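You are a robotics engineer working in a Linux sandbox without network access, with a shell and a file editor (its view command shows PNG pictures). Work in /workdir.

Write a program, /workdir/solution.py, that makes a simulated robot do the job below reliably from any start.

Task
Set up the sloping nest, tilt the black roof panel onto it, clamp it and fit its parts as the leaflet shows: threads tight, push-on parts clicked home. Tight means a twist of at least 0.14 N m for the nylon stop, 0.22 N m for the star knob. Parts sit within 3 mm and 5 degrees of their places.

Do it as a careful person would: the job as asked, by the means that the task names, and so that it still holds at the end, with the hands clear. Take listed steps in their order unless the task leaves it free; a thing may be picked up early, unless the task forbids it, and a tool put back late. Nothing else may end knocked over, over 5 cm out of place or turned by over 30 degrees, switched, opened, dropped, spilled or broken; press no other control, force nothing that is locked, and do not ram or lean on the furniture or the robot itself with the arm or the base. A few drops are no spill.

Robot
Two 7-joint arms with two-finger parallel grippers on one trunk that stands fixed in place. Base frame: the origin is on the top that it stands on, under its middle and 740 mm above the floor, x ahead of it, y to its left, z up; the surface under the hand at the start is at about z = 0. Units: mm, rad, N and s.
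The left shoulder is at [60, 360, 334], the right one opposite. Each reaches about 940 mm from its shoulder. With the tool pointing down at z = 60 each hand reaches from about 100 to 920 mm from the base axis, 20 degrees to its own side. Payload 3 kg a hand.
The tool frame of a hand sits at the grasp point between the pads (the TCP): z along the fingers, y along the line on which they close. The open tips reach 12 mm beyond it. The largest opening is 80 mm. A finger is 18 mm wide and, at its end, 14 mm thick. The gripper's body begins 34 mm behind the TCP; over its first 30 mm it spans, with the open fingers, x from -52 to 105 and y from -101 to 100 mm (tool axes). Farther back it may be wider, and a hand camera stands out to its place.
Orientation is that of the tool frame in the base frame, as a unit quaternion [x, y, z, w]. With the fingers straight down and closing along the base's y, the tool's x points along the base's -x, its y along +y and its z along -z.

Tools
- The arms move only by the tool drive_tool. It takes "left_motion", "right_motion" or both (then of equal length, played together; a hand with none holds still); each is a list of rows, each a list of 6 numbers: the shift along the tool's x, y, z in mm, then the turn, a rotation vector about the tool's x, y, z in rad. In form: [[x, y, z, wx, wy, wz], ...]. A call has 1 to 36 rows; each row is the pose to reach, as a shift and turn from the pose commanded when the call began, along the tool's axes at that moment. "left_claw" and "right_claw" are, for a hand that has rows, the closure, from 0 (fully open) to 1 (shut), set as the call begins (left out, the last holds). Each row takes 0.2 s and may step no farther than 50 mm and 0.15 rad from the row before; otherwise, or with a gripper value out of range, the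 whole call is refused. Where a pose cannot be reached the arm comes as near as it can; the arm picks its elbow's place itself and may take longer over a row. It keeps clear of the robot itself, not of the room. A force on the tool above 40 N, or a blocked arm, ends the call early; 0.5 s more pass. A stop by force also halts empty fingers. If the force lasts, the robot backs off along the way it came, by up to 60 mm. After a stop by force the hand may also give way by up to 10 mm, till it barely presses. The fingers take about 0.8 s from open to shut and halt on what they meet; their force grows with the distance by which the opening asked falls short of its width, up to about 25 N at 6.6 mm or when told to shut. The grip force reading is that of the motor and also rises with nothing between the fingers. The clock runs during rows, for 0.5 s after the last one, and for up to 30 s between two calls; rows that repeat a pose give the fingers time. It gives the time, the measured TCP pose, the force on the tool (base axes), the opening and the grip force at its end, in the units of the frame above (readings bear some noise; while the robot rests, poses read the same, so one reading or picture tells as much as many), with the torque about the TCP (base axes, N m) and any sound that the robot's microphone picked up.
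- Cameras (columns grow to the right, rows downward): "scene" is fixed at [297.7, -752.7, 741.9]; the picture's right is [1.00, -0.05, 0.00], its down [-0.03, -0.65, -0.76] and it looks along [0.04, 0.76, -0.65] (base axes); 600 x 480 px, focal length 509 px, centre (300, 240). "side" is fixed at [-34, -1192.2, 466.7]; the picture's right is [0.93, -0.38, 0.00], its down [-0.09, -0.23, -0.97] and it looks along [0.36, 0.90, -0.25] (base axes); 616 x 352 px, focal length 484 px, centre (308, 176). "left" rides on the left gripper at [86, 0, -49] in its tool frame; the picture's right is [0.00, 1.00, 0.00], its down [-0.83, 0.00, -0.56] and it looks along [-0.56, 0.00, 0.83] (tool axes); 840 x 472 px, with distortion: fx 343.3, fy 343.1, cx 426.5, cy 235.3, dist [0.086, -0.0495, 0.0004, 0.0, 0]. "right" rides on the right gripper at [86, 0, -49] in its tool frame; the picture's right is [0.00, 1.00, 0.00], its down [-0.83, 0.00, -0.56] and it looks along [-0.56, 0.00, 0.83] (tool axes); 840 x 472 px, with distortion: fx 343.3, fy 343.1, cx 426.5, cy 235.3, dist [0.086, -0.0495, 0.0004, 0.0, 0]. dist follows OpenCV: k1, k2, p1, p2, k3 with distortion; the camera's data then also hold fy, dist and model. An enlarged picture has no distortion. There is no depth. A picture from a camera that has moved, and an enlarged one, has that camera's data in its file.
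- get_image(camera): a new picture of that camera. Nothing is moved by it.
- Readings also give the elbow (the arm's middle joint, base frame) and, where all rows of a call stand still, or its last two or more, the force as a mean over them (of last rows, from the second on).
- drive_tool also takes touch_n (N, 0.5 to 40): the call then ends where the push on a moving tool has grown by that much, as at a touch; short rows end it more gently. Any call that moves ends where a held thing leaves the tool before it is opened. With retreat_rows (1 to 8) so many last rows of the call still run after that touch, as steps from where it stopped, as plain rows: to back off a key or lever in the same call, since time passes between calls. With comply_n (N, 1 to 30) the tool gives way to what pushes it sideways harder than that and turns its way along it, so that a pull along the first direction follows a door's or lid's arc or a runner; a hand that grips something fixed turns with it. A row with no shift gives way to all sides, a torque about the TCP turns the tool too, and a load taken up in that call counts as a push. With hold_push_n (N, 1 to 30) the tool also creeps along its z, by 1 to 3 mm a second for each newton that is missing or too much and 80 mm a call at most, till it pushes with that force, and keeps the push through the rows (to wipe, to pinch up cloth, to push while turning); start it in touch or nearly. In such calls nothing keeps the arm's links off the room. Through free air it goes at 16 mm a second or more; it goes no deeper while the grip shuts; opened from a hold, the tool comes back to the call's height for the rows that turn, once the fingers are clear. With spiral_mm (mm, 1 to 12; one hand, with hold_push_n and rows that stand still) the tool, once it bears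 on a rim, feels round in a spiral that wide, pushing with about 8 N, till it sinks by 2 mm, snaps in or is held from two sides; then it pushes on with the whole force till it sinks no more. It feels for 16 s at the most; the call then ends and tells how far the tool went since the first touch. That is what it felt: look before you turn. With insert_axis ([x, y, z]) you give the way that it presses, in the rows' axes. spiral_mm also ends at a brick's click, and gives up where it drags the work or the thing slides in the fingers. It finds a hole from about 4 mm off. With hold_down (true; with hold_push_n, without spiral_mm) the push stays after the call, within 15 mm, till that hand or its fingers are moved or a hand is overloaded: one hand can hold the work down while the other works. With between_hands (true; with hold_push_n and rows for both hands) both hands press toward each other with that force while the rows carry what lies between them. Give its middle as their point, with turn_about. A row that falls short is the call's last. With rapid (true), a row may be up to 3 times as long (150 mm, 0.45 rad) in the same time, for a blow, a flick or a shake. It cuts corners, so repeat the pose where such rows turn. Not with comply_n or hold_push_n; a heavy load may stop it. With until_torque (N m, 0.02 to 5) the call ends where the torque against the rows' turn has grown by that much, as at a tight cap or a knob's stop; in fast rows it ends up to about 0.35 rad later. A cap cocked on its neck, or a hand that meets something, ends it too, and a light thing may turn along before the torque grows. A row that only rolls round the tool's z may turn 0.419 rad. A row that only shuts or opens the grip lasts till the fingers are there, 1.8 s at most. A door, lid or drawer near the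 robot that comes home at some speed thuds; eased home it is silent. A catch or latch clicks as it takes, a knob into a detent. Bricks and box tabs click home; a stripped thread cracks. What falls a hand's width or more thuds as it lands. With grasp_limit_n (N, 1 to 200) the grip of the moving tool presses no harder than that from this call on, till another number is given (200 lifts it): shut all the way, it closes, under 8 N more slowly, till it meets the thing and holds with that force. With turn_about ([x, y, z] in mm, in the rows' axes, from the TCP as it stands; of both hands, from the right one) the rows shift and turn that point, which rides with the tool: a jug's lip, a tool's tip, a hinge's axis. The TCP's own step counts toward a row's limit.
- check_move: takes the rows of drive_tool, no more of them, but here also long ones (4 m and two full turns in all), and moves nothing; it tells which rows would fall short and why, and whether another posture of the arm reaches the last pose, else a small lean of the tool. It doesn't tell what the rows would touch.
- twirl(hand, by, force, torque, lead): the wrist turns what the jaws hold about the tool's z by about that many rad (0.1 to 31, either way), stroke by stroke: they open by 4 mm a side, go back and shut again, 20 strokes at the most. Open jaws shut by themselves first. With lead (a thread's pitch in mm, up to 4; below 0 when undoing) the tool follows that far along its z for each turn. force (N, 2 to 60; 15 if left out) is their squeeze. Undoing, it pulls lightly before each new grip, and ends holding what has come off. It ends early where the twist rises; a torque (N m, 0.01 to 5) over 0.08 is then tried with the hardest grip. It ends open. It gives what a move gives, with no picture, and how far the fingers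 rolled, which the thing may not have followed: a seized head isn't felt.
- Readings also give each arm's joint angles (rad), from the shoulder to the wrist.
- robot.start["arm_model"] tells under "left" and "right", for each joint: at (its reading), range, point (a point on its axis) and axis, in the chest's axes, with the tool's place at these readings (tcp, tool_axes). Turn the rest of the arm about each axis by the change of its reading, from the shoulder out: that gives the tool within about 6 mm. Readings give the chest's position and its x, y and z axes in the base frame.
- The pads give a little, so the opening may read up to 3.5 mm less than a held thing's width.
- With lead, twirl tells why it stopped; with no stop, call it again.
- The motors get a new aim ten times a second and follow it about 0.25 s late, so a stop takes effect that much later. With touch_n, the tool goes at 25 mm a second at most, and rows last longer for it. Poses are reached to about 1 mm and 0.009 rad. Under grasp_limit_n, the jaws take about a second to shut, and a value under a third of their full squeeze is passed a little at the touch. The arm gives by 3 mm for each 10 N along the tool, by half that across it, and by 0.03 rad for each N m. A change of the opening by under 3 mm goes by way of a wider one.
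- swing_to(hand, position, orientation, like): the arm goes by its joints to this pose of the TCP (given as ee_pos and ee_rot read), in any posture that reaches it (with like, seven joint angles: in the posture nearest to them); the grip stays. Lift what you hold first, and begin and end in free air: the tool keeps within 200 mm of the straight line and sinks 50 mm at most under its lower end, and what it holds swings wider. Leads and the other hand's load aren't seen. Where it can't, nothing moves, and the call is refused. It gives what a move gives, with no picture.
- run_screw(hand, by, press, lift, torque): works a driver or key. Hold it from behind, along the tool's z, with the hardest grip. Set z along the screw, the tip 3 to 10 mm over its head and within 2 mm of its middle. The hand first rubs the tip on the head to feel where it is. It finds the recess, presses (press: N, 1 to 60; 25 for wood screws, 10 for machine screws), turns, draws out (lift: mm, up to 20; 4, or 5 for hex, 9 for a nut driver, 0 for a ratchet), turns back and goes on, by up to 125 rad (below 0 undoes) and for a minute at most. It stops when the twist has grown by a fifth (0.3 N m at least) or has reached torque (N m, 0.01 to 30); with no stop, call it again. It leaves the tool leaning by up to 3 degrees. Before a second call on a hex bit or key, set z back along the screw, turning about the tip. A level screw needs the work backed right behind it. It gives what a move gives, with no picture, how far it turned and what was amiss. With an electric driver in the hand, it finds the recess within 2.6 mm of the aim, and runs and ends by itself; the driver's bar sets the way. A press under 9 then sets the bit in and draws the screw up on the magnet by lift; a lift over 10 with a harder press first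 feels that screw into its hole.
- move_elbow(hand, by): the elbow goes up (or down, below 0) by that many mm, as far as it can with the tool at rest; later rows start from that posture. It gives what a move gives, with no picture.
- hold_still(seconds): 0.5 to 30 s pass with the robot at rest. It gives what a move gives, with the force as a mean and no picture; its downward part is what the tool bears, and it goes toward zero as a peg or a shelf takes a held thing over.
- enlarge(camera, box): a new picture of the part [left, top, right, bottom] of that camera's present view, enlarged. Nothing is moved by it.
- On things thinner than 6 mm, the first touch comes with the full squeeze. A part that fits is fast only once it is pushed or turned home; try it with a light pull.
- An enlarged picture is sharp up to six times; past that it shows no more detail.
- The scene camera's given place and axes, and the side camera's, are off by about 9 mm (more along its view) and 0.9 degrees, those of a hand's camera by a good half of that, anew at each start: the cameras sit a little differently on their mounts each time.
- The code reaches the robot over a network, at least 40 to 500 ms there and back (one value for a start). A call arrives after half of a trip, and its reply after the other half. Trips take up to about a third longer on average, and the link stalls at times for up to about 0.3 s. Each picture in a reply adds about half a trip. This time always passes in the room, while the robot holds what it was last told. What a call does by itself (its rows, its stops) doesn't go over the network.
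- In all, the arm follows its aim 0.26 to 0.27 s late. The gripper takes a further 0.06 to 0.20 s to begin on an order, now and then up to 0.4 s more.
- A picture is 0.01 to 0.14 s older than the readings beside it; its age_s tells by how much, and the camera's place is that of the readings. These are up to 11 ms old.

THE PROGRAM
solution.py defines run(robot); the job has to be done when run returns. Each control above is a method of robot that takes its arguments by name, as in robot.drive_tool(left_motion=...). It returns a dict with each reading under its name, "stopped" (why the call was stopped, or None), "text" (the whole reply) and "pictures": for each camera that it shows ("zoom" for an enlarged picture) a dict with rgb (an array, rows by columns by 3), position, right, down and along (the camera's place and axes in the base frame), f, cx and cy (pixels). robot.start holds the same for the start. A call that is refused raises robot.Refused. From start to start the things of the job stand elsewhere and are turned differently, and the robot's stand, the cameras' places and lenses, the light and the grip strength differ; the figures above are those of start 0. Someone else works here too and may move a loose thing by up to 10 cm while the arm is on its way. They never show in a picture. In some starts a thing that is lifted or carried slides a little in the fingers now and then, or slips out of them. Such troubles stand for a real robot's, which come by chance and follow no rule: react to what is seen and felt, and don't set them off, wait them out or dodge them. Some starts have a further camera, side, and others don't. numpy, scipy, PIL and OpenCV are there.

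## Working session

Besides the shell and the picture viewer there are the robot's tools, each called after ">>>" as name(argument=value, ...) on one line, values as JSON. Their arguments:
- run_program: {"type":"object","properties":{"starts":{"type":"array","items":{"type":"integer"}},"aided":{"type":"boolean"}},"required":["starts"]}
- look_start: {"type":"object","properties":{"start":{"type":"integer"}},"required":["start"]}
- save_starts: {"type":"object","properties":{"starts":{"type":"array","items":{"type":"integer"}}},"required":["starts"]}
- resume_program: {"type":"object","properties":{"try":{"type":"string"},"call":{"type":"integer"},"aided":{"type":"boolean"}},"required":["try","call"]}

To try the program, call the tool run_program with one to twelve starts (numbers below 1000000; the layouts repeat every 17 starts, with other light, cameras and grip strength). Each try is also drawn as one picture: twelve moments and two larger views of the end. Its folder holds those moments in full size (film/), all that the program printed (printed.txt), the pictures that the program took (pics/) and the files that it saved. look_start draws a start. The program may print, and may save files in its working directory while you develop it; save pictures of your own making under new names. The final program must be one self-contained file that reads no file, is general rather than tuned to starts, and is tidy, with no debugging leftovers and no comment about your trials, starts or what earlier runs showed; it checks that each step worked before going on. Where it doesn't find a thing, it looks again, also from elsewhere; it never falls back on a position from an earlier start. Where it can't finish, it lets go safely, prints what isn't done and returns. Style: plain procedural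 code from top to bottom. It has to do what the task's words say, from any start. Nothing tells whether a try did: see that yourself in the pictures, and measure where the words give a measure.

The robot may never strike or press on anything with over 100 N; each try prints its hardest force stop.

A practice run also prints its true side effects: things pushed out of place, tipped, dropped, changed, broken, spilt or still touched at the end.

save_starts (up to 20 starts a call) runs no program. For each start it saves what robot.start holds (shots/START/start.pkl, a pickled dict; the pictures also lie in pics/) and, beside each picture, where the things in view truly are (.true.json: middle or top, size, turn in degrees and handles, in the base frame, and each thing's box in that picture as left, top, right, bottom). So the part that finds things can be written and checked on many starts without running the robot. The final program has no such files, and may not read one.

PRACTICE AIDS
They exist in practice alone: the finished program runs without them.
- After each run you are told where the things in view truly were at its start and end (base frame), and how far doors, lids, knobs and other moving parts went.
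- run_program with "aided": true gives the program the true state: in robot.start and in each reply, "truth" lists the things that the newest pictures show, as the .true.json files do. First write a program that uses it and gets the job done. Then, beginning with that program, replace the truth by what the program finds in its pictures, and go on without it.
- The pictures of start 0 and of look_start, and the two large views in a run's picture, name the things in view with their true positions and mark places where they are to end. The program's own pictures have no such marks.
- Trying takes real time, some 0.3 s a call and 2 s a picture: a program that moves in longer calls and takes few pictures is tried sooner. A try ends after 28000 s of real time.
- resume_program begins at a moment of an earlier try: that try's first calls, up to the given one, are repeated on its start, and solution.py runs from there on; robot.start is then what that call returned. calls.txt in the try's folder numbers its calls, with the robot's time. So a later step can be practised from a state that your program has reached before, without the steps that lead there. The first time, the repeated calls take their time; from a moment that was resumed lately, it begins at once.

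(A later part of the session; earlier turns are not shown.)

```bash
cd /workdir; cat src/2_shapes.py
```

```text
# ---------------------------------------------------------------- shapes

def solid(rings, spacing=3.0, foot=True, weight=1.0):
    """A convex body through stacked anticlockwise rings: samples on its edges, and its faces."""
    rings = np.array(rings, float)
    onward = np.roll(rings, -1, 1)
    walls = unit(np.cross(onward[:-1] - rings[:-1], rings[1:] - rings[:-1]))
    lid = np.tile(unit(rings[-1].mean(0) - rings[0].mean(0)), (1, rings.shape[1], 1))
    faces = np.concatenate([-lid, walls, lid])
    first = 0 if foot else 1
    tails = np.concatenate([rings[first:], rings[:-1]]).reshape(-1, 3)
    edges = np.concatenate([onward[first:], rings[1:]]).reshape(-1, 3) - tails
    face_a = np.concatenate([faces[first:-1], walls]).reshape(-1, 3)
    face_b = np.concatenate([faces[first + 1:], np.roll(walls, 1, 1)]).reshape(-1, 3)
    length = norm(edges, axis=1)
    count = np.ceil(length / spacing).astype(int)
    i = np.repeat(np.arange(len(tails)), count)
    share = np.concatenate([(np.arange(n) + 0.5) / n for n in count])[:, None]
    normals = np.concatenate([walls.reshape(-1, 3), -lid[0, :1], lid[0, :1]])
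    anchors = np.concatenate([rings[:-1].reshape(-1, 3), rings[0, :1], rings[-1, :1]])
    return dict(point=tails[i] + share * edges[i], way=unit(edges)[i], face_a=face_a[i], face_b=face_b[i],
                weight=weight * (length / count / spacing)[i], corners=rings.reshape(-1, 3),
                normals=normals, offsets=(normals * anchors).sum(1))


def block(x0, x1, y0, y1, z0, z1, **options):
    (x0, x1), (y0, y1) = sorted((x0, x1)), sorted((y0, y1))
    return solid([[(x0, y0, z), (x1, y0, z), (x1, y1, z), (x0, y1, z)] for z in (z0, z1)], **options)


def lathe(profile, x=0, y=0, sides=24, lobes=0.0, pose=np.eye(4), **options):
    """A turned body from (radius, height) pairs; lobes makes it a six-pointed star."""
    a = np.arange(sides) * 2 * np.pi / sides
    wave = lobes * np.cos(6 * a)
    return solid([moved(pose, np.c_[x + (r + wave) * np.cos(a), y + (r + wave) * np.sin(a), np.full(sides, z)])
                  for r, z in profile], **options)


def circle(radius, z, x=0, y=0):
    """The rim of a hole or inlay, in an upper face or, at z = 0, in the underside."""
    return lathe([(radius, z), (radius, z + 0.1)], x, y, foot=False, pose=np.eye(4) if z else DOWN)


def pin(x, y, radius, z0, z1):
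    return lathe([(radius, z0), (radius, z1 - 1.2), (radius - 1, z1)], x, y, 12, foot=False, weight=0.4)


def shape(*solids):
    whole = {key: np.concatenate([s[key] for s in solids]) for key in ("point", "way", "face_a", "face_b", "weight")}
    whole["sharp"] = (whole["face_a"] * whole["face_b"]).sum(1) < 0.8
    whole["cloud"] = whole["point"][np.unique(np.round(whole["point"] / 4), axis=0, return_index=True)[1]]
    whole["middle"] = (whole["point"].min(0) + whole["point"].max(0)) / 2
    whole["inner"] = 0.7 * whole["cloud"] + 0.3 * whole["middle"]
    whole["solids"] = solids
    return whole


def outside(body, points):
    """How far points are outside a convex body; below 0 inside it."""
    return (points @ body["normals"].T - body["offsets"]).max(1)


def nest_shape():
    """x runs up the slope, y to the left and z off the plate, from midway between the pad pins."""
    solids = [block(-133.8, 124.6, -204, 204, -10, 0, spacing=8, foot=False),
              block(-128.2, -111.8, -42.7, 42.7, 0, 0.3, foot=False)]
    for s in (-1, 1):
        for x in (-60, 60):
            solids += [lathe([(11.8, 0), (11.8, 5.3)], x, s * 110, 6, foot=False), pin(x, s * 110, 4, 5.3, 16)]
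        solids += [lathe([(12, 0), (12, 5.2)], -117.7, s * 70), pin(-117.7, s * 70, 4, 5.2, 15.5),
                   block(-13.7, 13.7, s * 162, s * 202.6, 0, 35.1),
                   pin(0, s * 176, 4, 35.1, 60.1), pin(0, s * 194, 2.5, 35.1, 43.7)]
    return shape(*solids)


def panel_shape():
    """Axes as the panel lies on the nest, from the middle of its underside."""
    solids = [block(-105, 105, -160, 160, 0, 4, spacing=8, weight=0),
              block(-89.4, -74.7, -30.4, 30.4, 4, 4.4, foot=False), block(-52, -14, -30, 30, 4, 6, foot=False),
              block(22, 72, -56, 58, 4, 6, foot=False), pin(47, 36, 5, 6, 16.6), pin(47, 16, 2.5, 6, 13.4)]
    for s in (-1, 1):
        solids += [block(-105, 105, s * 152.3, s * 160, 0, 6, spacing=8),
                   block(s * 97.3, s * 105, -152.3, 152.3, 0, 6, spacing=8),
                   block(-90, 90, s * 98.2, s * 100.2, 4, 21, spacing=6, foot=False, weight=0.5),
                   block(-90, 90, s * 119.8, s * 121.8, 4, 21, spacing=6, foot=False, weight=0.5),
                   block(-19, 72, s * 91, s * 95, 4, 9, weight=0),
                   lathe([(9, 4), (9, 6)], -72, s * 66, foot=False),
                   pin(-72, s * 66, 4, 6, 16), pin(-74, s * 110, 3, 6, 16), pin(-33, s * 17, 3, 6, 15)]
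    return shape(*solids)


NEST = nest_shape()
NEST_RISE = shift(0, 0, 112.4) @ turn("y", -30)  # from the nest's footprint to its plate
PANEL = panel_shape()
PANEL_PLACE = shift(-0.4, 0, 27.6)
BEARER_HEIGHT = 35

# From the nest's footprint: the bench, the wall behind it, the leaflet on its stand and the nest's foot.
BENCH = block(-2000, 2000, -2000, 2000, -500, 0, spacing=4000)
WALL = block(390, 900, -2000, 2000, 0, 2000, spacing=4000)
LEAFLET = solid([[(x, y, z) for x, z in ((165, 0), (165, 112), (345, 395), (600, 395), (600, 0))]
                 for y in (-235, 235)], spacing=12)
NEST_FOOT = shape(block(-108, 122, -190, 190, 0, 12, spacing=6), block(90, 100, -165, 165, 0, 150, spacing=6))

# The foot of the robot's post, and the columns of its two arms.
POST = shape(lathe([(48, 0), (48, 40)], spacing=6), block(-60, 60, -28, 28, 88, 112, spacing=6))
TRUNK = [*POST["solids"], *[block(-95, 85, y - 95, y + 95, 0, 25, spacing=20) for y in (-360, 360)],
         *[lathe([(72, 0), (58, 400)], 60, y, 12, spacing=20) for y in (-360, 360)]]

# Balls (x, y, z, radius) round the post and the columns, which the robot will not enter.
KEPT_FREE = np.array([(4 - 0.31 * z, 0, z, 52) for z in range(0, 700, 50)]
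                     + [(60, y, z, r) for y in (-360, 360) for z, r in ((30, 99), (85, 99), (135, 99), (230, 72))])
SELF_MARGIN = 14  # how near the robot lets its moving links come to each other

# Tool frame: the gripper's body, wrist and its nose, counterweight, camera and camera boom as x, y and z ranges.
HAND_BODY = [(-20, 20, -102, 102, -108, -34), (-44, 44, -30, 30, -165, -104), (-27, 27, -88, 88, -158, -104),
             (-52, -20, -18, 18, -92, -54), (66, 105, -17, 17, -94, -56), (20, 70, -8, 8, -104, -74)]

ROUND = range(0, 360, 15)
BENCH_COLOUR = (-52, 25, 0.08, 0.3, 0)

# A part's origin is where its underside meets its place; the fingers close along its x.
#   colour: hue and its spread, least and most saturation (against the nest's grey), least lightness
#   grip: the y at which the fingers hold it, and the heights that they may choose from, best first
#   alike: the turns about z that leave it the same
#   entry: how far above its place it first meets anything
#   snaps, torque: whether it clicks home, and the twist (N m) that tightens its thread
KINDS = {
    "rest pad": dict(
        shape=shape(lathe([(14, 0), (14, 20), (12.2, 22)]), circle(4.6, 0)),
        colour=(-26, 11, 0.35, 3, 0), grip=(0, (16, 24)), alike=ROUND, entry=11, snaps=True),
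    "nylon stop": dict(
        shape=shape(lathe([(12, 0), (12, 48.8), (9.2, 52)]), circle(4.6, 0)),
        colour=(-55, 70, 0.02, 0.24, 0.85), grip=(0, (26, 38, 51)), alike=ROUND, entry=11, torque=0.2),
    "clamp bar": dict(
        shape=shape(block(-11, 11, -20, 26, 0, 14), block(-11, 11, -28, -20, 0, 14), circle(4.8, 14),
                    circle(3.3, 14, y=18), circle(5.4, 0), circle(3.9, 0, y=18)),
        colour=(-84, 14, 0.3, 3, 0), grip=(-1, (15, 19)), alike=(0,), entry=26),
    "star knob": dict(
        shape=shape(lathe([(9.2, 0), (9.2, 17)]), circle(6, 29.2), circle(4.6, 0),
                    lathe([(15.9, 17), (15.9, 27.6), (14.4, 29.1)], sides=48, lobes=-1.5)),
        colour=(-3, 12, 0.3, 3, 0), grip=(0, (25, 31)), alike=range(0, 360, 60), entry=12, torque=0.3),
    "rail buffer": dict(
        shape=shape(lathe([(8, 0), (8, 32), (6, 34)]), circle(3.6, 0)),
        colour=(-144, 25, 0.3, 3, 0), grip=(0, (30, 36)), alike=ROUND, entry=16, snaps=True),
    "rail slider": dict(
        shape=shape(block(-8, 8, -22, 22, 0, 14.2), block(-6, 6, -11.6, 11.6, 14.2, 36, foot=False)),
        colour=(-55, 70, 0.02, 0.24, 0.85), grip=(0, (31, 38)), alike=(0, 180), entry=16),
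    "drain spout": dict(
        shape=shape(lathe([(9.5, 0), (9.5, 16)]), lathe([(6.2, 16), (6.2, 21)]), lathe([(7.5, 21), (6.1, 27)]),
                    lathe([(7.5, 27), (5.9, 34)]), circle(4.2, 34), circle(4.6, 0)),
        colour=(125, 35, 0.15, 3, 0), grip=(0, (15.5, 20.5)), alike=ROUND, entry=11, snaps=True),
    "motor": dict(
        shape=shape(block(-22, 22, -28, 20, 0, 27.8), lathe([(15.3, 27.8), (15.3, 32.2)]),
                    lathe([(16, 28), (16, 82), (14, 84)], pose=shift(0, 0, 16) @ turn("x", 90), foot=False),
                    lathe([(6, 84), (6, 88)], pose=shift(0, 0, 16) @ turn("x", 90), foot=False),
                    circle(5.6, 0), circle(3.4, 0, y=-20)),
        colour=(0, 180, 0, 0.13, 0), grip=(-16, (17, 27)), alike=(0,), entry=12, snaps=True),
    "control box": dict(
        shape=shape(block(-17, 17, -28, 28, 0, 22), circle(3.6, 0, y=-17), circle(3.6, 0, y=17),
                    *[block(-13, 13, y - 1, y + 1, 22, 22.6, foot=False, weight=0.3) for y in range(-21, 22, 6)]),
        colour=(-58, 35, 0.08, 0.35, 0), grip=(0, (16, 24)), alike=(0, 180), entry=10, snaps=True),
}

# The leaflet's steps on the nest and on the panel: each part with its place there.
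NEST_STEPS = ([("rest pad", shift(x, y, 5.8)) for x in (60, -60) for y in (110, -110)]
              + [("nylon stop", shift(-117.7, y, 5.8)) for y in (70, -70)])
CLAMP_STEPS = ([("clamp bar", turn("z", side) @ shift(0, 176, 35.1)) for side in (0, 180)]
               + [("star knob", shift(0, y, 49.1)) for y in (176, -176)])
PANEL_STEPS = ([("rail buffer", shift(-74, y, 6)) for y in (110, -110)]
               + [("rail slider", shift(-43.4, y, 6) @ turn("z", 90)) for y in (110, -110)]
               + [("drain spout", shift(-72, y, 6)) for y in (66, -66)]
               + [("motor", shift(47, 36, 6)), ("control box", shift(-33, 0, 6))])
```

```bash
cd /workdir; cat src/7_handling.py
```

```text
# ---------------------------------------------------------------- taking and carrying a part

def forget(part):
    job["loose"] = [known for known in job["loose"] if known is not part]


def confirm(part, picture):
    """Corrects a loose part's pose from a near picture; tells whether it may still be there."""
    form, screens = KINDS[part["kind"]]["shape"], screens_at(middle_of(part), part)
    if in_sight(picture, moved(part["pose"], form["cloud"]), screens).mean() < 0.3:
        return True
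    pivot = frame(ground(middle_of(part))[:3, :3], middle_of(part))
    spin = 0 if KINDS[part["kind"]]["alike"] is ROUND and abs(lean(part["pose"], pivot) - 90) > 80 else 15
    poses = [pivot @ turn("z", angle) @ inv(pivot) @ part["pose"] for angle in range(-spin, spin + 1, 3)]
    guesses = likely_poses(form, poses, grid(pivot[:3, 0], 8, pivot[:3, 1], 8, 0.8), picture, 0.8, 2, screens)
    pose, match = fit_part(part["kind"], guesses + [part["pose"]], [picture], (3, 3, 0.02, 0.02, 0.02, spin / 2 + 0.01),
                           pivot, screens)
    if match > 0.45:
        part["pose"] = pose
    return match > 0.45


def pick(plan):
    """Takes a loose part as planned and lifts it; tells whether it is in the hand."""
    part, hand, aim = plan["part"], plan["hand"], plan["grasp"] @ plan["skew"]
    make_room(hand, part["pose"] @ aim)
    set_fingers(hand, plan["width"])
    if not travel(hand, plan["posture"]) or not can_reach(hand, part["pose"] @ aim):
        job["failed"].append((hand, part["pose"] @ aim))
        return False
    if confirm(part, photograph(hand)):
        goal = part["pose"] @ aim
        way_in = hover(goal)[:3, 3] - goal[:3, 3]
        reach(hand, hover(goal), 2)
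        if (drive(hand, shift(*0.45 * way_in) @ goal, 5, touch_n=6) and drive(hand, goal, 5, touch_n=6)
                and reach(hand, goal, touch_n=6)):
            set_fingers(hand, 0)
        if not holding(hand):
            job["failed"].append((hand, goal))
        drive(hand, hover(goal), 10)
    forget(part)
    if not holding(hand):
        job["lost_at"] = middle_of(part)
    return holding(hand)


def in_hand(hand, kind, grasp):
    """The grasp on a held part, corrected by what the hand's camera shows."""
    form, now = KINDS[kind]["shape"], tool(hand)
    expected = now @ inv(grasp)
    picture = photograph(hand, np.concatenate([moved(expected, form["cloud"]) + slid * now[:3, 2] for slid in (0, 25)]))
    poses = [now @ turn("y", tilt) @ inv(grasp) for tilt in range(-48, 49, 4)]
    guesses = likely_poses(form, poses, grid(now[:3, 0], 24, now[:3, 2], 24, 1) + 14 * now[:3, 2], picture, 0.7, 4)
    pose, match = fit_part(kind, guesses + [expected], [picture], (2, 0.5, 2, 0.5, 4, 0.5), now, [])
    if match < 0.45:
        return grasp
    if apart(pose, expected)[1] < 5:
        square = shift(*moved(pose - expected, form["middle"])) @ expected
        pose = refine(form, square, [picture], (2, 0.5, 2, 0.05, 0.05, 0.05), now)[0]
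    sight = unit(moved(pose, form["middle"]) - picture["eye"][:3, 3])  # a small shift along it is mostly error
    return inv(shift(*-0.7 * sight * np.clip(moved(pose - expected, form["middle"]) @ sight, -2.5, 2.5)) @ pose) @ now


def carry(hand, kind, grasp, place):
    """Brings a held part over its place; gives the place turned as the part will go in, or None."""
    places = [place @ turn("z", step) for step in KINDS[kind]["alike"]]
    for _ in range(3):
        postures, costs = placing(hand, kind, places, [grasp] * len(places))
        i = np.argmin(costs)
        if costs[i] >= BARRED:
            break
        make_room(hand, places[i] @ grasp)
        if travel(hand, postures[i], load_box(kind, grasp)) and can_reach(hand, places[i] @ grasp):
            return places[i]
        if not holding(hand):
            break
        job["failed"].append((hand, places[i] @ grasp))
    return None


def set_down(hand, kind, grasp, place):
    """Stands a held part on a free spot of the bench, from where it can be taken better; tells whether it did."""
    for _ in range(4):
        grasp = in_hand(hand, kind, grasp)
        rest, posture = plan_rest(hand, kind, grasp, place) or (None, None)
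        if rest is None:
            break
        make_room(hand, rest @ grasp)
        arrived = travel(hand, posture, load_box(kind, grasp))
        goal = off_ground(rest @ grasp)
        if arrived and drive(hand, shift(0, 0, 25) @ goal, 5, touch_n=4):
            drive(hand, shift(0, 0, -6) @ goal, 2.5, touch_n=3)
        if not holding(hand):
            return False
        if arrived:
            set_fingers(hand, opening(hand) + 2 * SPARE)
            drive(hand, hover(tool(hand)), 12)
            job["loose"].append(dict(kind=kind, pose=rest))
            return True
        job["failed"].append((hand, goal))
    raise RuntimeError(f"no spot was found to set the {kind} down")


# ---------------------------------------------------------------- fitting a part

def height_over(place, pose):
    return (inv(place) @ pose)[2, 3]


def clicked():
    return any("snap" in sound or "click" in sound for sound in job["heard"])


def insert(hand, kind, grasp, place):
    """Lowers a held part into its place and pushes it home; tells whether it went in."""
    spec, held = KINDS[kind], inv(grasp)
    axis, deep = (-held[:3, 2]).tolist(), spec["entry"] - 3.5 if "torque" in spec else 2.5
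    job["heard"] = []
    if not reach(hand, place @ shift(0, 0, spec["entry"] + 4) @ grasp, 0.8, 5, touch_n=6):
        return False
    drive(hand, place @ shift(0, 0, -2) @ grasp, 2, touch_n=4)
    log('   h touch', _show(inv(place) @ tool(hand) @ held))
    for push in (dict(hold_push_n=10), dict(hold_push_n=18, spiral_mm=4), dict(hold_push_n=24)):
        if not holding(hand) or height_over(place, tool(hand) @ held) < -8:
            break
        if "spiral_mm" not in push or height_over(place, tool(hand) @ held) > deep:
            stay(hand, 6, insert_axis=axis, **push)
            log('   h push', _show(inv(place) @ tool(hand) @ held))
        if clicked() if "snaps" in spec else height_over(place, tool(hand) @ held) < deep:
            return norm((inv(place) @ tool(hand) @ held)[:2, 3]) < 6
    return False


def tighten(hand, kind, place):
    """Screws down the part between the open fingers until it twice withstands its torque; tells whether it did."""
    across = (inv(place) @ tool(hand))[:2, 1]
    place = place @ turn("z", np.degrees(np.arctan2(-across[1], -across[0])))
    height, roll, withstood = KINDS[kind]["entry"] - 5, 0, 0
    stroke = plan_strokes(hand, kind, place @ shift(0, 0, height))
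    first, last = stroke or (0, 720)
    for attempt in range(4400 // (last - first)):
        if stroke or attempt == 0:
            *passed, goal = [place @ shift(0, 0, height) @ turn("z", -angle) @ grasp_on(kind)
                             for angle in np.linspace(roll, first, abs(roll - first) // 90 + 2)[1:]]
            if not (all(drive(hand, pose, 45) for pose in passed) and reach(hand, goal, 1.2, 45)):
                break
        reply = command("twirl", hand=hand, by=0.5 if withstood else float(np.radians(last - first)), force=20,
                        torque=KINDS[kind]["torque"], lead=1.25)
        height, roll = max(0, height_over(place, tool(hand) @ inv(grasp_on(kind)))), last
        log('   h twirl', _show(inv(place) @ tool(hand) @ inv(grasp_on(kind))))
        withstood = withstood + 1 if "rose to the torque" in reply["text"] else 0
        if withstood == 2 or "hold nothing" in reply["text"]:
            break
    return withstood == 2


def withdraw(hand, kind, place):
    """Draws the hand straight back from a place, and then up."""
    start = inv(place) @ tool(hand)
    drive(hand, place @ shift(0, 0, KINDS[kind]["entry"] + 4) @ start, 6)
    drive(hand, hover_over(kind, place) @ shift(0, 0, 10) @ start, 12)


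def seen_at(part, pictures):
    """The pose in which some pictures show a part at or just over its place, or None."""
    kind, place = part["kind"], part["pose"]
    form, screens = KINDS[kind]["shape"], screens_at(middle_of(part), part)
    poses = [place @ turn("z", spin) for spin in (range(0, 60, 6) if kind == "star knob" else (0,))]
    guesses = likely_poses(form, poses, np.outer(np.arange(-1, 12, 0.5), place[:3, 2]), pictures[0], 0.8, 2, screens)
    pose, match = fit_part(kind, guesses + [place], pictures, (0.5, 0.5, 3, 0.3, 0.3, 3), place, screens)
    log('   seen', kind, _show(inv(place) @ pose) if match else None, round(match, 2), job["heard"])
    return pose if match > 0.5 else None


def sits(pose, place):
    return pose is not None and apart(pose, place)[0] < 2.5


def fasten(hand, kind, grasp, place):
    """Fastens the part that a hand holds over its place and lets go; tells whether it felt as it should."""
    for _ in range(3):
        seen = in_hand(hand, kind, grasp)
        log('   in hand', _show(grasp @ inv(seen)))
        if np.greater(apart(seen, grasp), (9, 15)).any():
            break
        if insert(hand, kind, seen, place):
            set_fingers(hand, width_of(kind, grasp) + SPARE)
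            fast = "torque" not in KINDS[kind] or tighten(hand, kind, place)
            withdraw(hand, kind, place)
            return fast
        job["failed"].append((hand, place @ grasp))
        withdraw(hand, kind, place)
        if not holding(hand):
            break
    return False


def fit(kind, place):
    """Finds a part, brings it to its place, fastens it and sees that it sits there."""
    for _ in range(14):
        if job["lost_at"] is not None or not any(part["kind"] == kind for part in job["loose"]):
            survey()
        parts = [part for part in job["loose"] if part["kind"] == kind]
        plan = parts and plan_pick(parts, place)
        if not plan:
            raise RuntimeError(f"a {kind} " + ("lies where no hand can take it" if parts else "was not found"))
        if not pick(plan):
            print('pick failed', kind)
            continue
        hand, grasp = plan["hand"], plan["grasp"]
        turned = carry(hand, kind, grasp, place) if plan["direct"] else None
        fast = turned is not None and fasten(hand, kind, grasp, turned)
        if plan["direct"] and not fast: print('not fastened', kind, turned is not None, holding(hand))
        if holding(hand):
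            if set_down(hand, kind, grasp, place):
                continue
        elif turned is not None:
            part = dict(kind=kind, pose=turned)
            pose = seen_at(part, [photograph(hand, moved(turned, KINDS[kind]["shape"]["cloud"]))])
            if not sits(pose, turned):
                print('second look', kind)
                pose = seen_at(part, nest_views())
            if fast and sits(pose, turned):
                job["fitted"].append(part)
                return
            if pose is not None:
                job["loose"].append(dict(kind=kind, pose=pose))
                continue
        print('lost', kind)
        job["lost_at"] = tool(hand)[:3, 3]
    raise RuntimeError(f"a {kind} could not be fitted")
```

```bash
cd /workdir; cat src/6_grasps.py
```

```text
# ---------------------------------------------------------------- planning a grasp

SPARE = 10  # how much wider than a part the fingers open
SPARE_CRAMPED = 6
BARRED = 1000  # the least cost of a way that is not open
# Twists of the upper arm and the forearm: relaxed, with the elbow swung aside, and with the wrist flipped over.
RELAXED = [(0, 0)]
SWUNG = RELAXED + [(0.7, 0), (1.3, 0), (-0.7, 0)]
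CONTORTED = SWUNG + [(0, 2.6), (0.5, 2.6), (-0.5, -2.6)]


def hover(pose):
    """Where the tool waits and looks before it goes down to a pose."""
    return shift(*40 * ground(pose[:3, 3])[:3, 2]) @ pose @ shift(0, 0, -30)


def hover_over(kind, place):
    """Where a held part waits before it goes into its place."""
    return shift(0, 0, 25) @ place @ shift(0, 0, KINDS[kind]["entry"] + 10)


def grasp_on(kind, yaw=0, tilt=0, height=0):
    """The tool's pose in the frame of a part that it holds."""
    y, heights = KINDS[kind]["grip"]
    return shift(0, y, max(height, heights[0] + min(abs(tilt) / 7, 3))) @ turn("z", 90 + yaw) @ turn("y", 180 + tilt)


def load_box(kind, grasp):
    """The x, y and z ranges that a held part takes up in the tool's frame."""
    points = moved(inv(grasp), KINDS[kind]["shape"]["point"])
    return np.c_[points.min(0), points.max(0)].ravel()


def width_of(kind, grasp):
    return np.ptp(load_box(kind, grasp)[2:4])


def suits_hand(kind, grasp):
    """Whether a part in a grasp keeps clear of the gripper's body and its camera."""
    return box_gaps(HAND_BODY, moved(inv(grasp), KINDS[kind]["shape"]["cloud"])).min() > 3


def off_ground(pose):
    """A tool pose lifted as far as the fingertips need to clear the surface under them."""
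    surface = ground(pose[:3, 3])
    lowest = moved(inv(surface) @ pose, [(-9, 0, 12), (9, 0, 12)])[:, 2].min()
    return shift(*surface[:3, 2] * max(0, 2.5 - lowest)) @ pose


def way_gap(goal, start, width, around):
    """The least gap that a hand leaves on its way in to a goal, up to 20 mm."""
    gap = 20
    for share in (0, 0.25, 0.6, 1):
        if gap > 1.5:
            gap = min(gap, hand_gap(goal + share * (start - goal), width, around, tips=2.5))
    return gap


def approaches(hand, goals, hovers, width, ignored=None, manners=SWUNG):
    """For ways in from hovering poses to goals: the posture to hover in, and the way's cost."""
    goals, hovers, around = np.array(goals), np.array(hovers), surroundings(ignored)
    gaps = np.array([way_gap(goal, start, width, around) for goal, start in zip(goals, hovers)])
    best, costs = np.zeros((len(goals), 7)), 2.0 * BARRED - gaps
    for manner in manners:
        i = np.flatnonzero((gaps > 1.5) & (costs > 1.5))
        if len(i):
            postures, slack = postures_for(hand, hovers[i], manner)
            finals, final_slack = solve(hand, goals[i], postures)
            others = parked(other(hand), wrist_of(goals[i]))
            room = np.minimum(arm_gaps(hand, postures, others, around), arm_gaps(hand, finals, others, around))
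            slack = np.where(np.abs(finals - postures).max(1) < 0.8, np.minimum(slack, final_slack), -1)
            cost = (12 / np.clip(room, 1, 40) + 0.15 / np.clip(slack, 0.01, 0.5) + 0.8 * norm(manner)
                    + 0.05 * np.abs(postures - joints(hand)).max(1))
            lack = np.maximum(1.5 - room, 0) + 200 * np.maximum(0.04 - slack, 0)
            cost = np.where(lack > 0, BARRED + lack, cost)
            better = cost < costs[i]
            best[i[better]], costs[i[better]] = postures[better], cost[better]
    return best, costs + 10 / np.maximum(gaps, 1)


def taking(hand, part, goals, width, manners=SWUNG):
    """The approaches to tool poses on the bench; those like one that has failed cost more."""
    postures, costs = approaches(hand, goals, [hover(goal) for goal in goals], width, part, manners)
    return postures, costs + [repeats(hand, goal) for goal in goals]


def placing(hand, kind, places, grasps):
    goals = [place @ grasp for place, grasp in zip(places, grasps)]
    hovers = [hover_over(kind, place) @ grasp for place, grasp in zip(places, grasps)]
    postures, costs = approaches(hand, goals, hovers, width_of(kind, grasps[0]) + SPARE)
    return postures, costs + [repeats(hand, goal) for goal in goals]


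def repeats(hand, goal):
    return sum(3 for by, pose in job["failed"] if by == hand and np.less(apart(goal, pose), (25, 22)).all())


def plan_direct(parts, place, most=10):
    """The best way, if any costs less than most, to take one of some parts straight to a place."""
    kind, best = parts[0]["kind"], None
    alike, heights = KINDS[kind]["alike"], KINDS[kind]["grip"][1]
    yaws = sorted({(yaw + flip) % 360 for yaw in alike for flip in (0, 180)})
    for tilt, height, hand in product((0, -15, 15, -30, 30), heights, HANDS):
        extra = abs(tilt) / 30 + 0.4 * heights.index(height) + effort(hand, place[:3, 3]) / 1000
        if most < extra + 3:
            continue
        grasps = [grasp_on(kind, yaw, tilt, height) for yaw in yaws]
        width = width_of(kind, grasps[0]) + SPARE
        ends = placing(hand, kind, [place] * len(yaws), grasps)[1]
        ends = extra + np.array([min(ends[yaws.index((yaw + step) % 360)] for step in alike) for yaw in yaws])
        for part in parts:
            if part["pose"][2, 2] > 0.7 and ends.min() + 1.1 < most:
                postures, costs = taking(hand, part, [part["pose"] @ grasp for grasp in grasps], width)
                i = np.argmin(costs + ends)
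                if costs[i] + ends[i] < most:
                    most = costs[i] + ends[i]
                    best = dict(part=part, hand=hand, grasp=grasps[i], skew=np.eye(4), width=width, posture=postures[i],
                                direct=True, cost=most)
    return best


def drawn_grasp(part, draw):
    """The grasp for some drawn numbers, and its skew: how far out of square the fingers are until they shut."""
    yaw, tilt, height, along, roll, twist = draw
    length = 0.35 * np.abs(load_box(part["kind"], grasp_on(part["kind"], yaw))[:2]).min()
    grasp = shift(*turn("z", yaw)[:3, 1] * along * length) @ grasp_on(part["kind"], yaw, tilt, height)
    return inv(part["pose"]) @ off_ground(part["pose"] @ grasp), turn("xz", (roll, twist))


def plan_any(part, rounds):
    """The best way, if any, to take a part at all; it draws grasps at random, then again round the best ones."""
    kind, best, least = part["kind"], None, BARRED
    alike, heights = KINDS[kind]["alike"], KINDS[kind]["grip"][1]
    tipped = 50 if part["pose"][2, 2] > 0.7 else 180
    low, high = np.array([(-tipped, tipped), (heights[0], heights[-1] + 2), (-1, 1), (-12, 12), (-10, 10)]).T
    hands = sorted(HANDS, key=lambda hand: effort(hand, middle_of(part)))
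    for crosswise, hand in product((0,) if alike is ROUND else (0, 90), hands):
        yaws = [yaw + flip + crosswise for yaw in alike for flip in (0, 180)
                if abs((part["pose"] @ grasp_on(kind, yaw + crosswise))[2, 1]) < 0.14]
        width = width_of(kind, grasp_on(kind, crosswise)) + SPARE_CRAMPED
        if not yaws or width > 80 or least < 5:
            continue
        draws = np.c_[job["dice"].choice(yaws, 700), job["dice"].uniform(low, high, (700, 5))]
        for _ in range(rounds):
            grasps, skews = np.array([drawn_grasp(part, draw) for draw in draws]).swapaxes(0, 1)
            usable = [lean(part["pose"] @ grasp, DOWN) < 55 and suits_hand(kind, grasp) for grasp in grasps]
            if not any(usable):
                break
            draws, grasps, skews = draws[usable], grasps[usable], skews[usable]
            postures, costs = taking(hand, part, part["pose"] @ grasps @ skews, width, CONTORTED)
            costs += np.abs(draws) @ (0, 0.05, 0.05, 0.5, 0.06, 0.04) - 0.05 * heights[0]
            i = np.argmin(costs)
            if costs[i] < least:
                least = costs[i]
                best = dict(part=part, hand=hand, grasp=grasps[i], skew=skews[i], width=width, posture=postures[i],
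                            direct=False, cost=least)
            if costs[i] < 6:
                break
            draws = draws[np.argsort(costs)]
            best_of_each_yaw = np.sort(np.unique(draws[:, 0], return_index=True)[1])
            draws = np.repeat(np.r_[draws[:8], draws[best_of_each_yaw[:14]]], 8, 0)
            scatter = np.outer(np.arange(len(draws)) % 8 / 5, (5, 1.5, 0.4, 3, 5))
            draws[:, 1:] = np.clip(job["dice"].normal(draws[:, 1:], scatter), low, high)
    return best


def plan_pick(parts, place):
    """How to take one of some parts: straight to its place if that can be done, or else to be set down first."""
    plans = (plan_any(part, rounds) for rounds in (6, 30, 30) for part in parts)
    return plan_direct(parts, place) or next(filter(None, plans), None)


def open_spots():
    """Some places on the bench, far apart, that have room around them and that both hands reach well."""
    spots, taken = grid((1, 0, 0), 240, (0, 1, 0), 420, 20) + (400, -120, 0), surroundings()[0] * (1, 1, 0)
    room = np.array([norm(taken - spot, axis=1).min() for spot in spots])
    x, y, _ = moved(NEST_RISE @ inv(job["nest"]), spots).T
    merit = np.where((room < 45) | ((x > -140) & (y > -240)), -np.inf, np.minimum(room, 120))
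    for hand in HANDS:
        distance = norm(spots[:, :2] - job["arm"][hand]["point"][0, :2], axis=1)
        merit -= 0.7 * np.abs(distance - np.clip(distance, 340, 720))
    chosen = []
    while len(chosen) < 5 and merit.max() > -np.inf:
        chosen.append(spots[merit.argmax()])
        merit[norm(spots - chosen[-1], axis=1) < 70] = -np.inf
    return chosen


def plan_rest(hand, kind, grasp, place):
    """Where to set a held part down for a better grasp, upright if it can be: its pose and a posture, or None."""
    fallback, spots, cloud = None, open_spots(), surroundings()[0]
    for poses in attitudes(kind, False) + attitudes(kind, True)[::-1]:
        for spot in spots:
            rests = [shift(*spot) @ turn("z", heading) @ poses[0] for heading in range(0, 360, 30)]
            postures, costs = taking(hand, None, [off_ground(rest @ grasp) for rest in rests], width_of(kind, grasp) + SPARE)
            usable = [i for i in np.argsort(costs)
                      if costs[i] < 8 and box_gaps([load_box(kind, np.eye(4))], moved(inv(rests[i]), cloud)).min() > 15]
            for i in usable[:1 if len(KINDS[kind]["alike"]) > 2 else None]:
                fallback = fallback or (rests[i], postures[i])
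                if rests[i][2, 2] < 0.7 or plan_direct([dict(kind=kind, pose=rests[i])], place, 8):
                    return rests[i], postures[i]
        if fallback:
            break
    return fallback


def plan_strokes(hand, kind, place):
    """The turns about a stud, from as its part is held, between which the hand has room; None if it has all round."""
    arm, around, rolls = job["arm"][hand], surroundings(), np.arange(-180, 181, 15)
    goals = np.array([place @ turn("z", -roll) @ grasp_on(kind) for roll in rolls])
    seeds = joints(hand) + np.outer(np.radians(rolls), np.eye(7)[6]) * (arm["axis"][6] @ arm["tool"][:3, 2])
    postures, slack = solve(hand, goals, seeds)
    room = np.minimum(arm_gaps(hand, postures, joints(other(hand)), around),
                      [hand_gap(goal, width_of(kind, grasp_on(kind)) + SPARE, around, tips=2.5) for goal in goals])
    if room[slack > 0].min(initial=99) > 6 and (slack > 0.1).mean() > 0.75:
        return None
    room = np.where(np.abs(postures - seeds)[:, 6] < 2, np.minimum(room, 60 * slack), -99)
    for least, steps in ((6, 8), (6, 4), (2, 4), (-np.inf, 2)):
        spans = [room[i:i + steps + 1].min() for i in range(len(rolls) - steps)]
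        first = np.argmax(np.minimum(spans, 20) - np.abs(rolls[:-steps]) / 100)
        if spans[first] > least:
            break
    return rolls[first], rolls[first + steps]
```

```bash
cd /workdir; cat src/5_parts.py
```

```text
# ---------------------------------------------------------------- finding the parts

def middle_of(part):
    return moved(part["pose"], KINDS[part["kind"]]["shape"]["middle"])


def surfaces():
    """What parts may lie on, the uppermost first: each surface's pose, and half its length and width."""
    panel = [] if job["panel"] is None else [(job["panel"] @ shift(0, 0, 4), (105, 160))]
    return panel + [(job["nest"], (130, 204)), (shift(*job["nest"][:2, 3], 0), (440, 720))]


def ground(point):
    """The pose of the surface under a point."""
    for surface, extent in surfaces():
        *along, height = (point - surface[:3, 3]) @ surface[:3, :3]
        if height > 0 and (np.abs(along) < extent).all():
            break
    return surface


def large_screens():
    """The large bodies that may hide any place: solids, their pose and a margin."""
    screens = [(NEST["solids"][:1], job["nest"], -0.5), (TRUNK, np.eye(4), 0),
               ([LEAFLET, *NEST_FOOT["solids"]], job["nest"] @ inv(NEST_RISE), 0)]
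    return screens + ([] if job["panel"] is None else [(PANEL["solids"][:1], job["panel"], -0.5)])


def screens_at(point, ignored=None):
    """The known things that may hide something at a point."""
    screens = [(NEST["solids"], job["nest"], -0.5)]
    if job["panel"] is not None:
        screens.append((PANEL["solids"], job["panel"], -0.5))
    screens += [(KINDS[part["kind"]]["shape"]["solids"], part["pose"], 0.5)
                for part in job["loose"] + job["fitted"] if part is not ignored]
    near = [([body for body in solids if norm(moved(pose, body["point"]) - point, axis=1).min() < 70], pose, grow)
            for solids, pose, grow in screens]
    return large_screens() + [screen for screen in near if screen[0]]


def in_sight(picture, points, screens):
    seen = in_frame(picture, project(picture, points))
    for screen in [(picture["fingers"], picture["tool"], 1.0), *screens]:
        seen[seen] = ~behind(points[seen], picture["eye"][:3, 3], *screen)
    return seen


def tinted(picture, colour):
    """Which pixels have a colour."""
    if "chroma" not in picture:
        level = np.log((cv2.GaussianBlur(picture["rgb"].astype(np.float32), (0, 0), 1.5) + 8)
                       / (job["grey"][picture["hand"]] + 8))
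        picture["chroma"] = level[..., 0] - level[..., 1] + 1j * (level[..., 2] - level[..., 1])
        picture["lightness"] = picture["rgb"][..., 1] / (cv2.medianBlur(picture["rgb"][..., 1].copy(), 151) + 1.0)
    if colour not in picture:
        hue, spread, least, most, lightness = colour
        off_hue = np.abs((np.angle(picture["chroma"], deg=True) - hue + 180) % 360 - 180)
        saturation = np.abs(picture["chroma"])
        picture[colour] = np.float32((off_hue <= spread) & (saturation >= least) & (saturation <= most)
                                     & (picture["lightness"] >= lightness))
    return picture[colour]


def share_tinted(pictures, colour, points, screens):
    """The share of some points that show in a colour, of those that are in sight."""
    tints = np.concatenate([sample(picture, tinted(picture, colour), points[in_sight(picture, points, screens)])
                            for picture in pictures])
    return tints.sum() / max(len(tints), 0.2 * len(points))


def fit_part(kind, guesses, pictures, freedom, axes, screens):
    """The best pose of a part near some guesses, and how well its edges and its colour match there (0 to 1)."""
    form = KINDS[kind]["shape"]
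    pose, support = best_fit(form, guesses, pictures, freedom, axes=axes, screens=screens)
    if support == 0:
        return None, 0.0
    inner = moved(pose, form["inner"])
    return pose, support * min(1.0, share_tinted(pictures, KINDS[kind]["colour"], inner, screens) / 0.4)


def attitudes(kind, fallen):
    """The ways a part can rest with its middle over the origin of a surface: upright, or else fallen over."""
    form, alike = KINDS[kind]["shape"], KINDS[kind]["alike"]
    tips = [np.eye(4)]
    if fallen:
        tips = [turn("x", 180), turn("y", 90)]
        if len(alike) <= 2:
            tips += [turn("y", -90), turn("x", 90), turn("x", -90)]
        if kind == "star knob":
            tips += [turn("y", 69)]
    poses = []
    for tip in tips:
        x, y, _ = moved(tip, form["middle"])
        rest = shift(-x, -y, -moved(tip, form["point"])[:, 2].min()) @ tip
        headings = range(0, 360 // len(alike) if abs(tip[2, 2]) > 0.99 else 360, 5 if kind == "motor" else 10)
        poses.append([turn("z", heading) @ rest for heading in headings])
    return poses


def sightings(kind, poses, cells, pictures):
    """Where on the bench the pictures show a part in one of some poses, with how well each matches."""
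    form, colour = KINDS[kind]["shape"], KINDS[kind]["colour"]
    size = norm(form["cloud"] - form["middle"], axis=1).max()
    around = lathe([(size + 6, 0), (size + 14, 0.1)])["corners"]
    middles = cells + moved(poses[0], form["middle"])
    promising = []
    for picture in pictures:
        maps, scale = edge_maps(picture), picture["f"] / picture["eye"][2, 3]
        hopeful = ((np.maximum(maps[:4], maps[4:]).min(0) < min(size, 20) * scale)
                   & (cv2.blur(tinted(picture, colour), (15, 15)) > 0.35)
                   & (cv2.blur(tinted(picture, BENCH_COLOUR), (int(3 * size * scale),) * 2) > 0.2))
        promising.append(sample(picture, hopeful, middles) & in_frame(picture, project(picture, middles)))
    middles, promising = middles[np.any(promising, 0)], np.array(promising)[:, np.any(promising, 0)]
    steepness = np.array([unit(picture["eye"][:3, 3] - middles)[:, 2] * in_sight(picture, middles, large_screens())
                          * in_frame(picture, project(picture, middles), 15) for picture in pictures])
    chosen = np.flatnonzero(promising[steepness.argmax(0), np.arange(len(middles))] & steepness.any(0))
    tiles = np.floor(middles[chosen] / 48) @ (1000, 1, 0)
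    found = []
    for tile in np.unique(tiles):
        i = chosen[tiles == tile]
        centre = i[len(i) // 2]
        views = [pictures[k] for k in np.argsort(-steepness[:, centre])[:3] if steepness[k, centre] > 0]
        guesses = likely_poses(form, [shift(*middles[centre, :2], 0) @ pose for pose in poses],
                               middles[i] - middles[centre], views[0], 2.5, 4, large_screens()[:1], least=0.45)
        if guesses:
            screens = screens_at(middles[centre])
            guesses = likely_poses(form, guesses, grid((1, 0, 0), 4, (0, 1, 0), 4, 0.8), views[0], 1, 3, screens)
            pose, match = fit_part(kind, guesses, views, (5, 5, 0.02, 0.02, 0.02, 10), np.eye(4), screens)
            if match > 0.35:
                bench = share_tinted(views, BENCH_COLOUR, around + moved(pose, form["middle"]), screens)
                shown = max(in_sight(view, moved(pose, form["cloud"]), screens).mean() for view in views)
                found.append(dict(kind=kind, pose=pose, match=match * shown * min(1.0, bench / 0.65)))
    return found


def missing():
    """The kinds of the parts whose whereabouts are not known, once for each part."""
    kinds = [kind for kind, _ in NEST_STEPS + CLAMP_STEPS + PANEL_STEPS]
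    for part in job["loose"] + job["fitted"]:
        kinds.remove(part["kind"])
    return kinds


def overlap(part, known):
    points = moved(inv(known["pose"]) @ part["pose"], KINDS[part["kind"]]["shape"]["inner"])
    return any(outside(body, points).min() < 0 for body in KINDS[known["kind"]]["shape"]["solids"])


def discover(pictures, fallen=False):
    """Adds to the loose parts those missing ones that the pictures show, the large ones first."""
    cells = grid((1, 0, 0), 440, (0, 1, 0), 720, 3) + job["nest"][:3, 3] * (1, 1, 0)
    for kind in sorted(set(missing()), key=lambda kind: -np.ptp(KINDS[kind]["shape"]["cloud"][:, 0])):
        found = [part for poses in attitudes(kind, fallen) for part in sightings(kind, poses, cells, pictures)]
        for part in sorted(found, key=lambda part: -part["match"]):
            if part["match"] > 0.38 and kind in missing() and not any(overlap(part, known) for known in job["loose"]):
                job["loose"].append(part)


def survey():
    """Looks for the missing parts: where one was lost, then over the bench from high up, from nearer and wider."""
    nest = job["nest"][:3, 3] * (1, 1, 0)
    usual = nest + [(-190, 130, 0), (-190, -130, 0), (-190, -390, 0), (-20, -400, 0), (130, -350, 0)]
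    wider = nest + [(-230, 300, 0), (-60, 420, 0), (130, 380, 0), (-300, 0, 0), (-60, -580, 0), (250, -480, 0)]
    nearby = [] if job["lost_at"] is None else [job["lost_at"] * (1, 1, 0)]
    job["lost_at"], pictures = None, []
    for places, height, aside in ((nearby, 360, (0, 0)), (usual, 400, (0, 0)), (usual, 300, (-30, -60)),
                                  (wider, 400, (0, 0))):
        if missing() and len(places):
            pictures += filter(None, [look_down(place, height, aside) for place in places])
            discover(pictures)
            discover(pictures, fallen=True)


def fit_panel(guesses, pictures, freedom):
    screens = [(NEST["solids"], job["nest"], -0.5)]
    screens += [(KINDS[part["kind"]]["shape"]["solids"], part["pose"], 0.5) for part in job["fitted"]]
    return best_fit(PANEL, guesses, pictures, freedom, spans=(10, 6, 4, 3, 2), screens=screens)


def find_panel():
    """Locates the panel, on its bearers left of the nest or on the nest."""
    bearers = shift(*job["nest"][:2, 3], BEARER_HEIGHT)
    for place in (bearers @ shift(-35, 355, 0), job["nest"] @ PANEL_PLACE, bearers @ shift(0, 450, 0),
                  bearers @ shift(-120, 300, 0), bearers @ shift(90, 330, 0)):
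        picture = look_down(place[:3, 3], 400)
        if picture:
            poses = [place @ turn("z", heading) for heading in range(0, 360, 5)]
            guesses = likely_poses(PANEL, poses, grid(place[:3, 0], 150, place[:3, 1], 150, 5), picture, 4, 4)
            pose, support = fit_panel(guesses, [picture], (10, 10, 5, 2, 2, 5))
            if support > 0.68:
                job["panel"] = pose
                return
    raise RuntimeError("the roof panel was not found")
```

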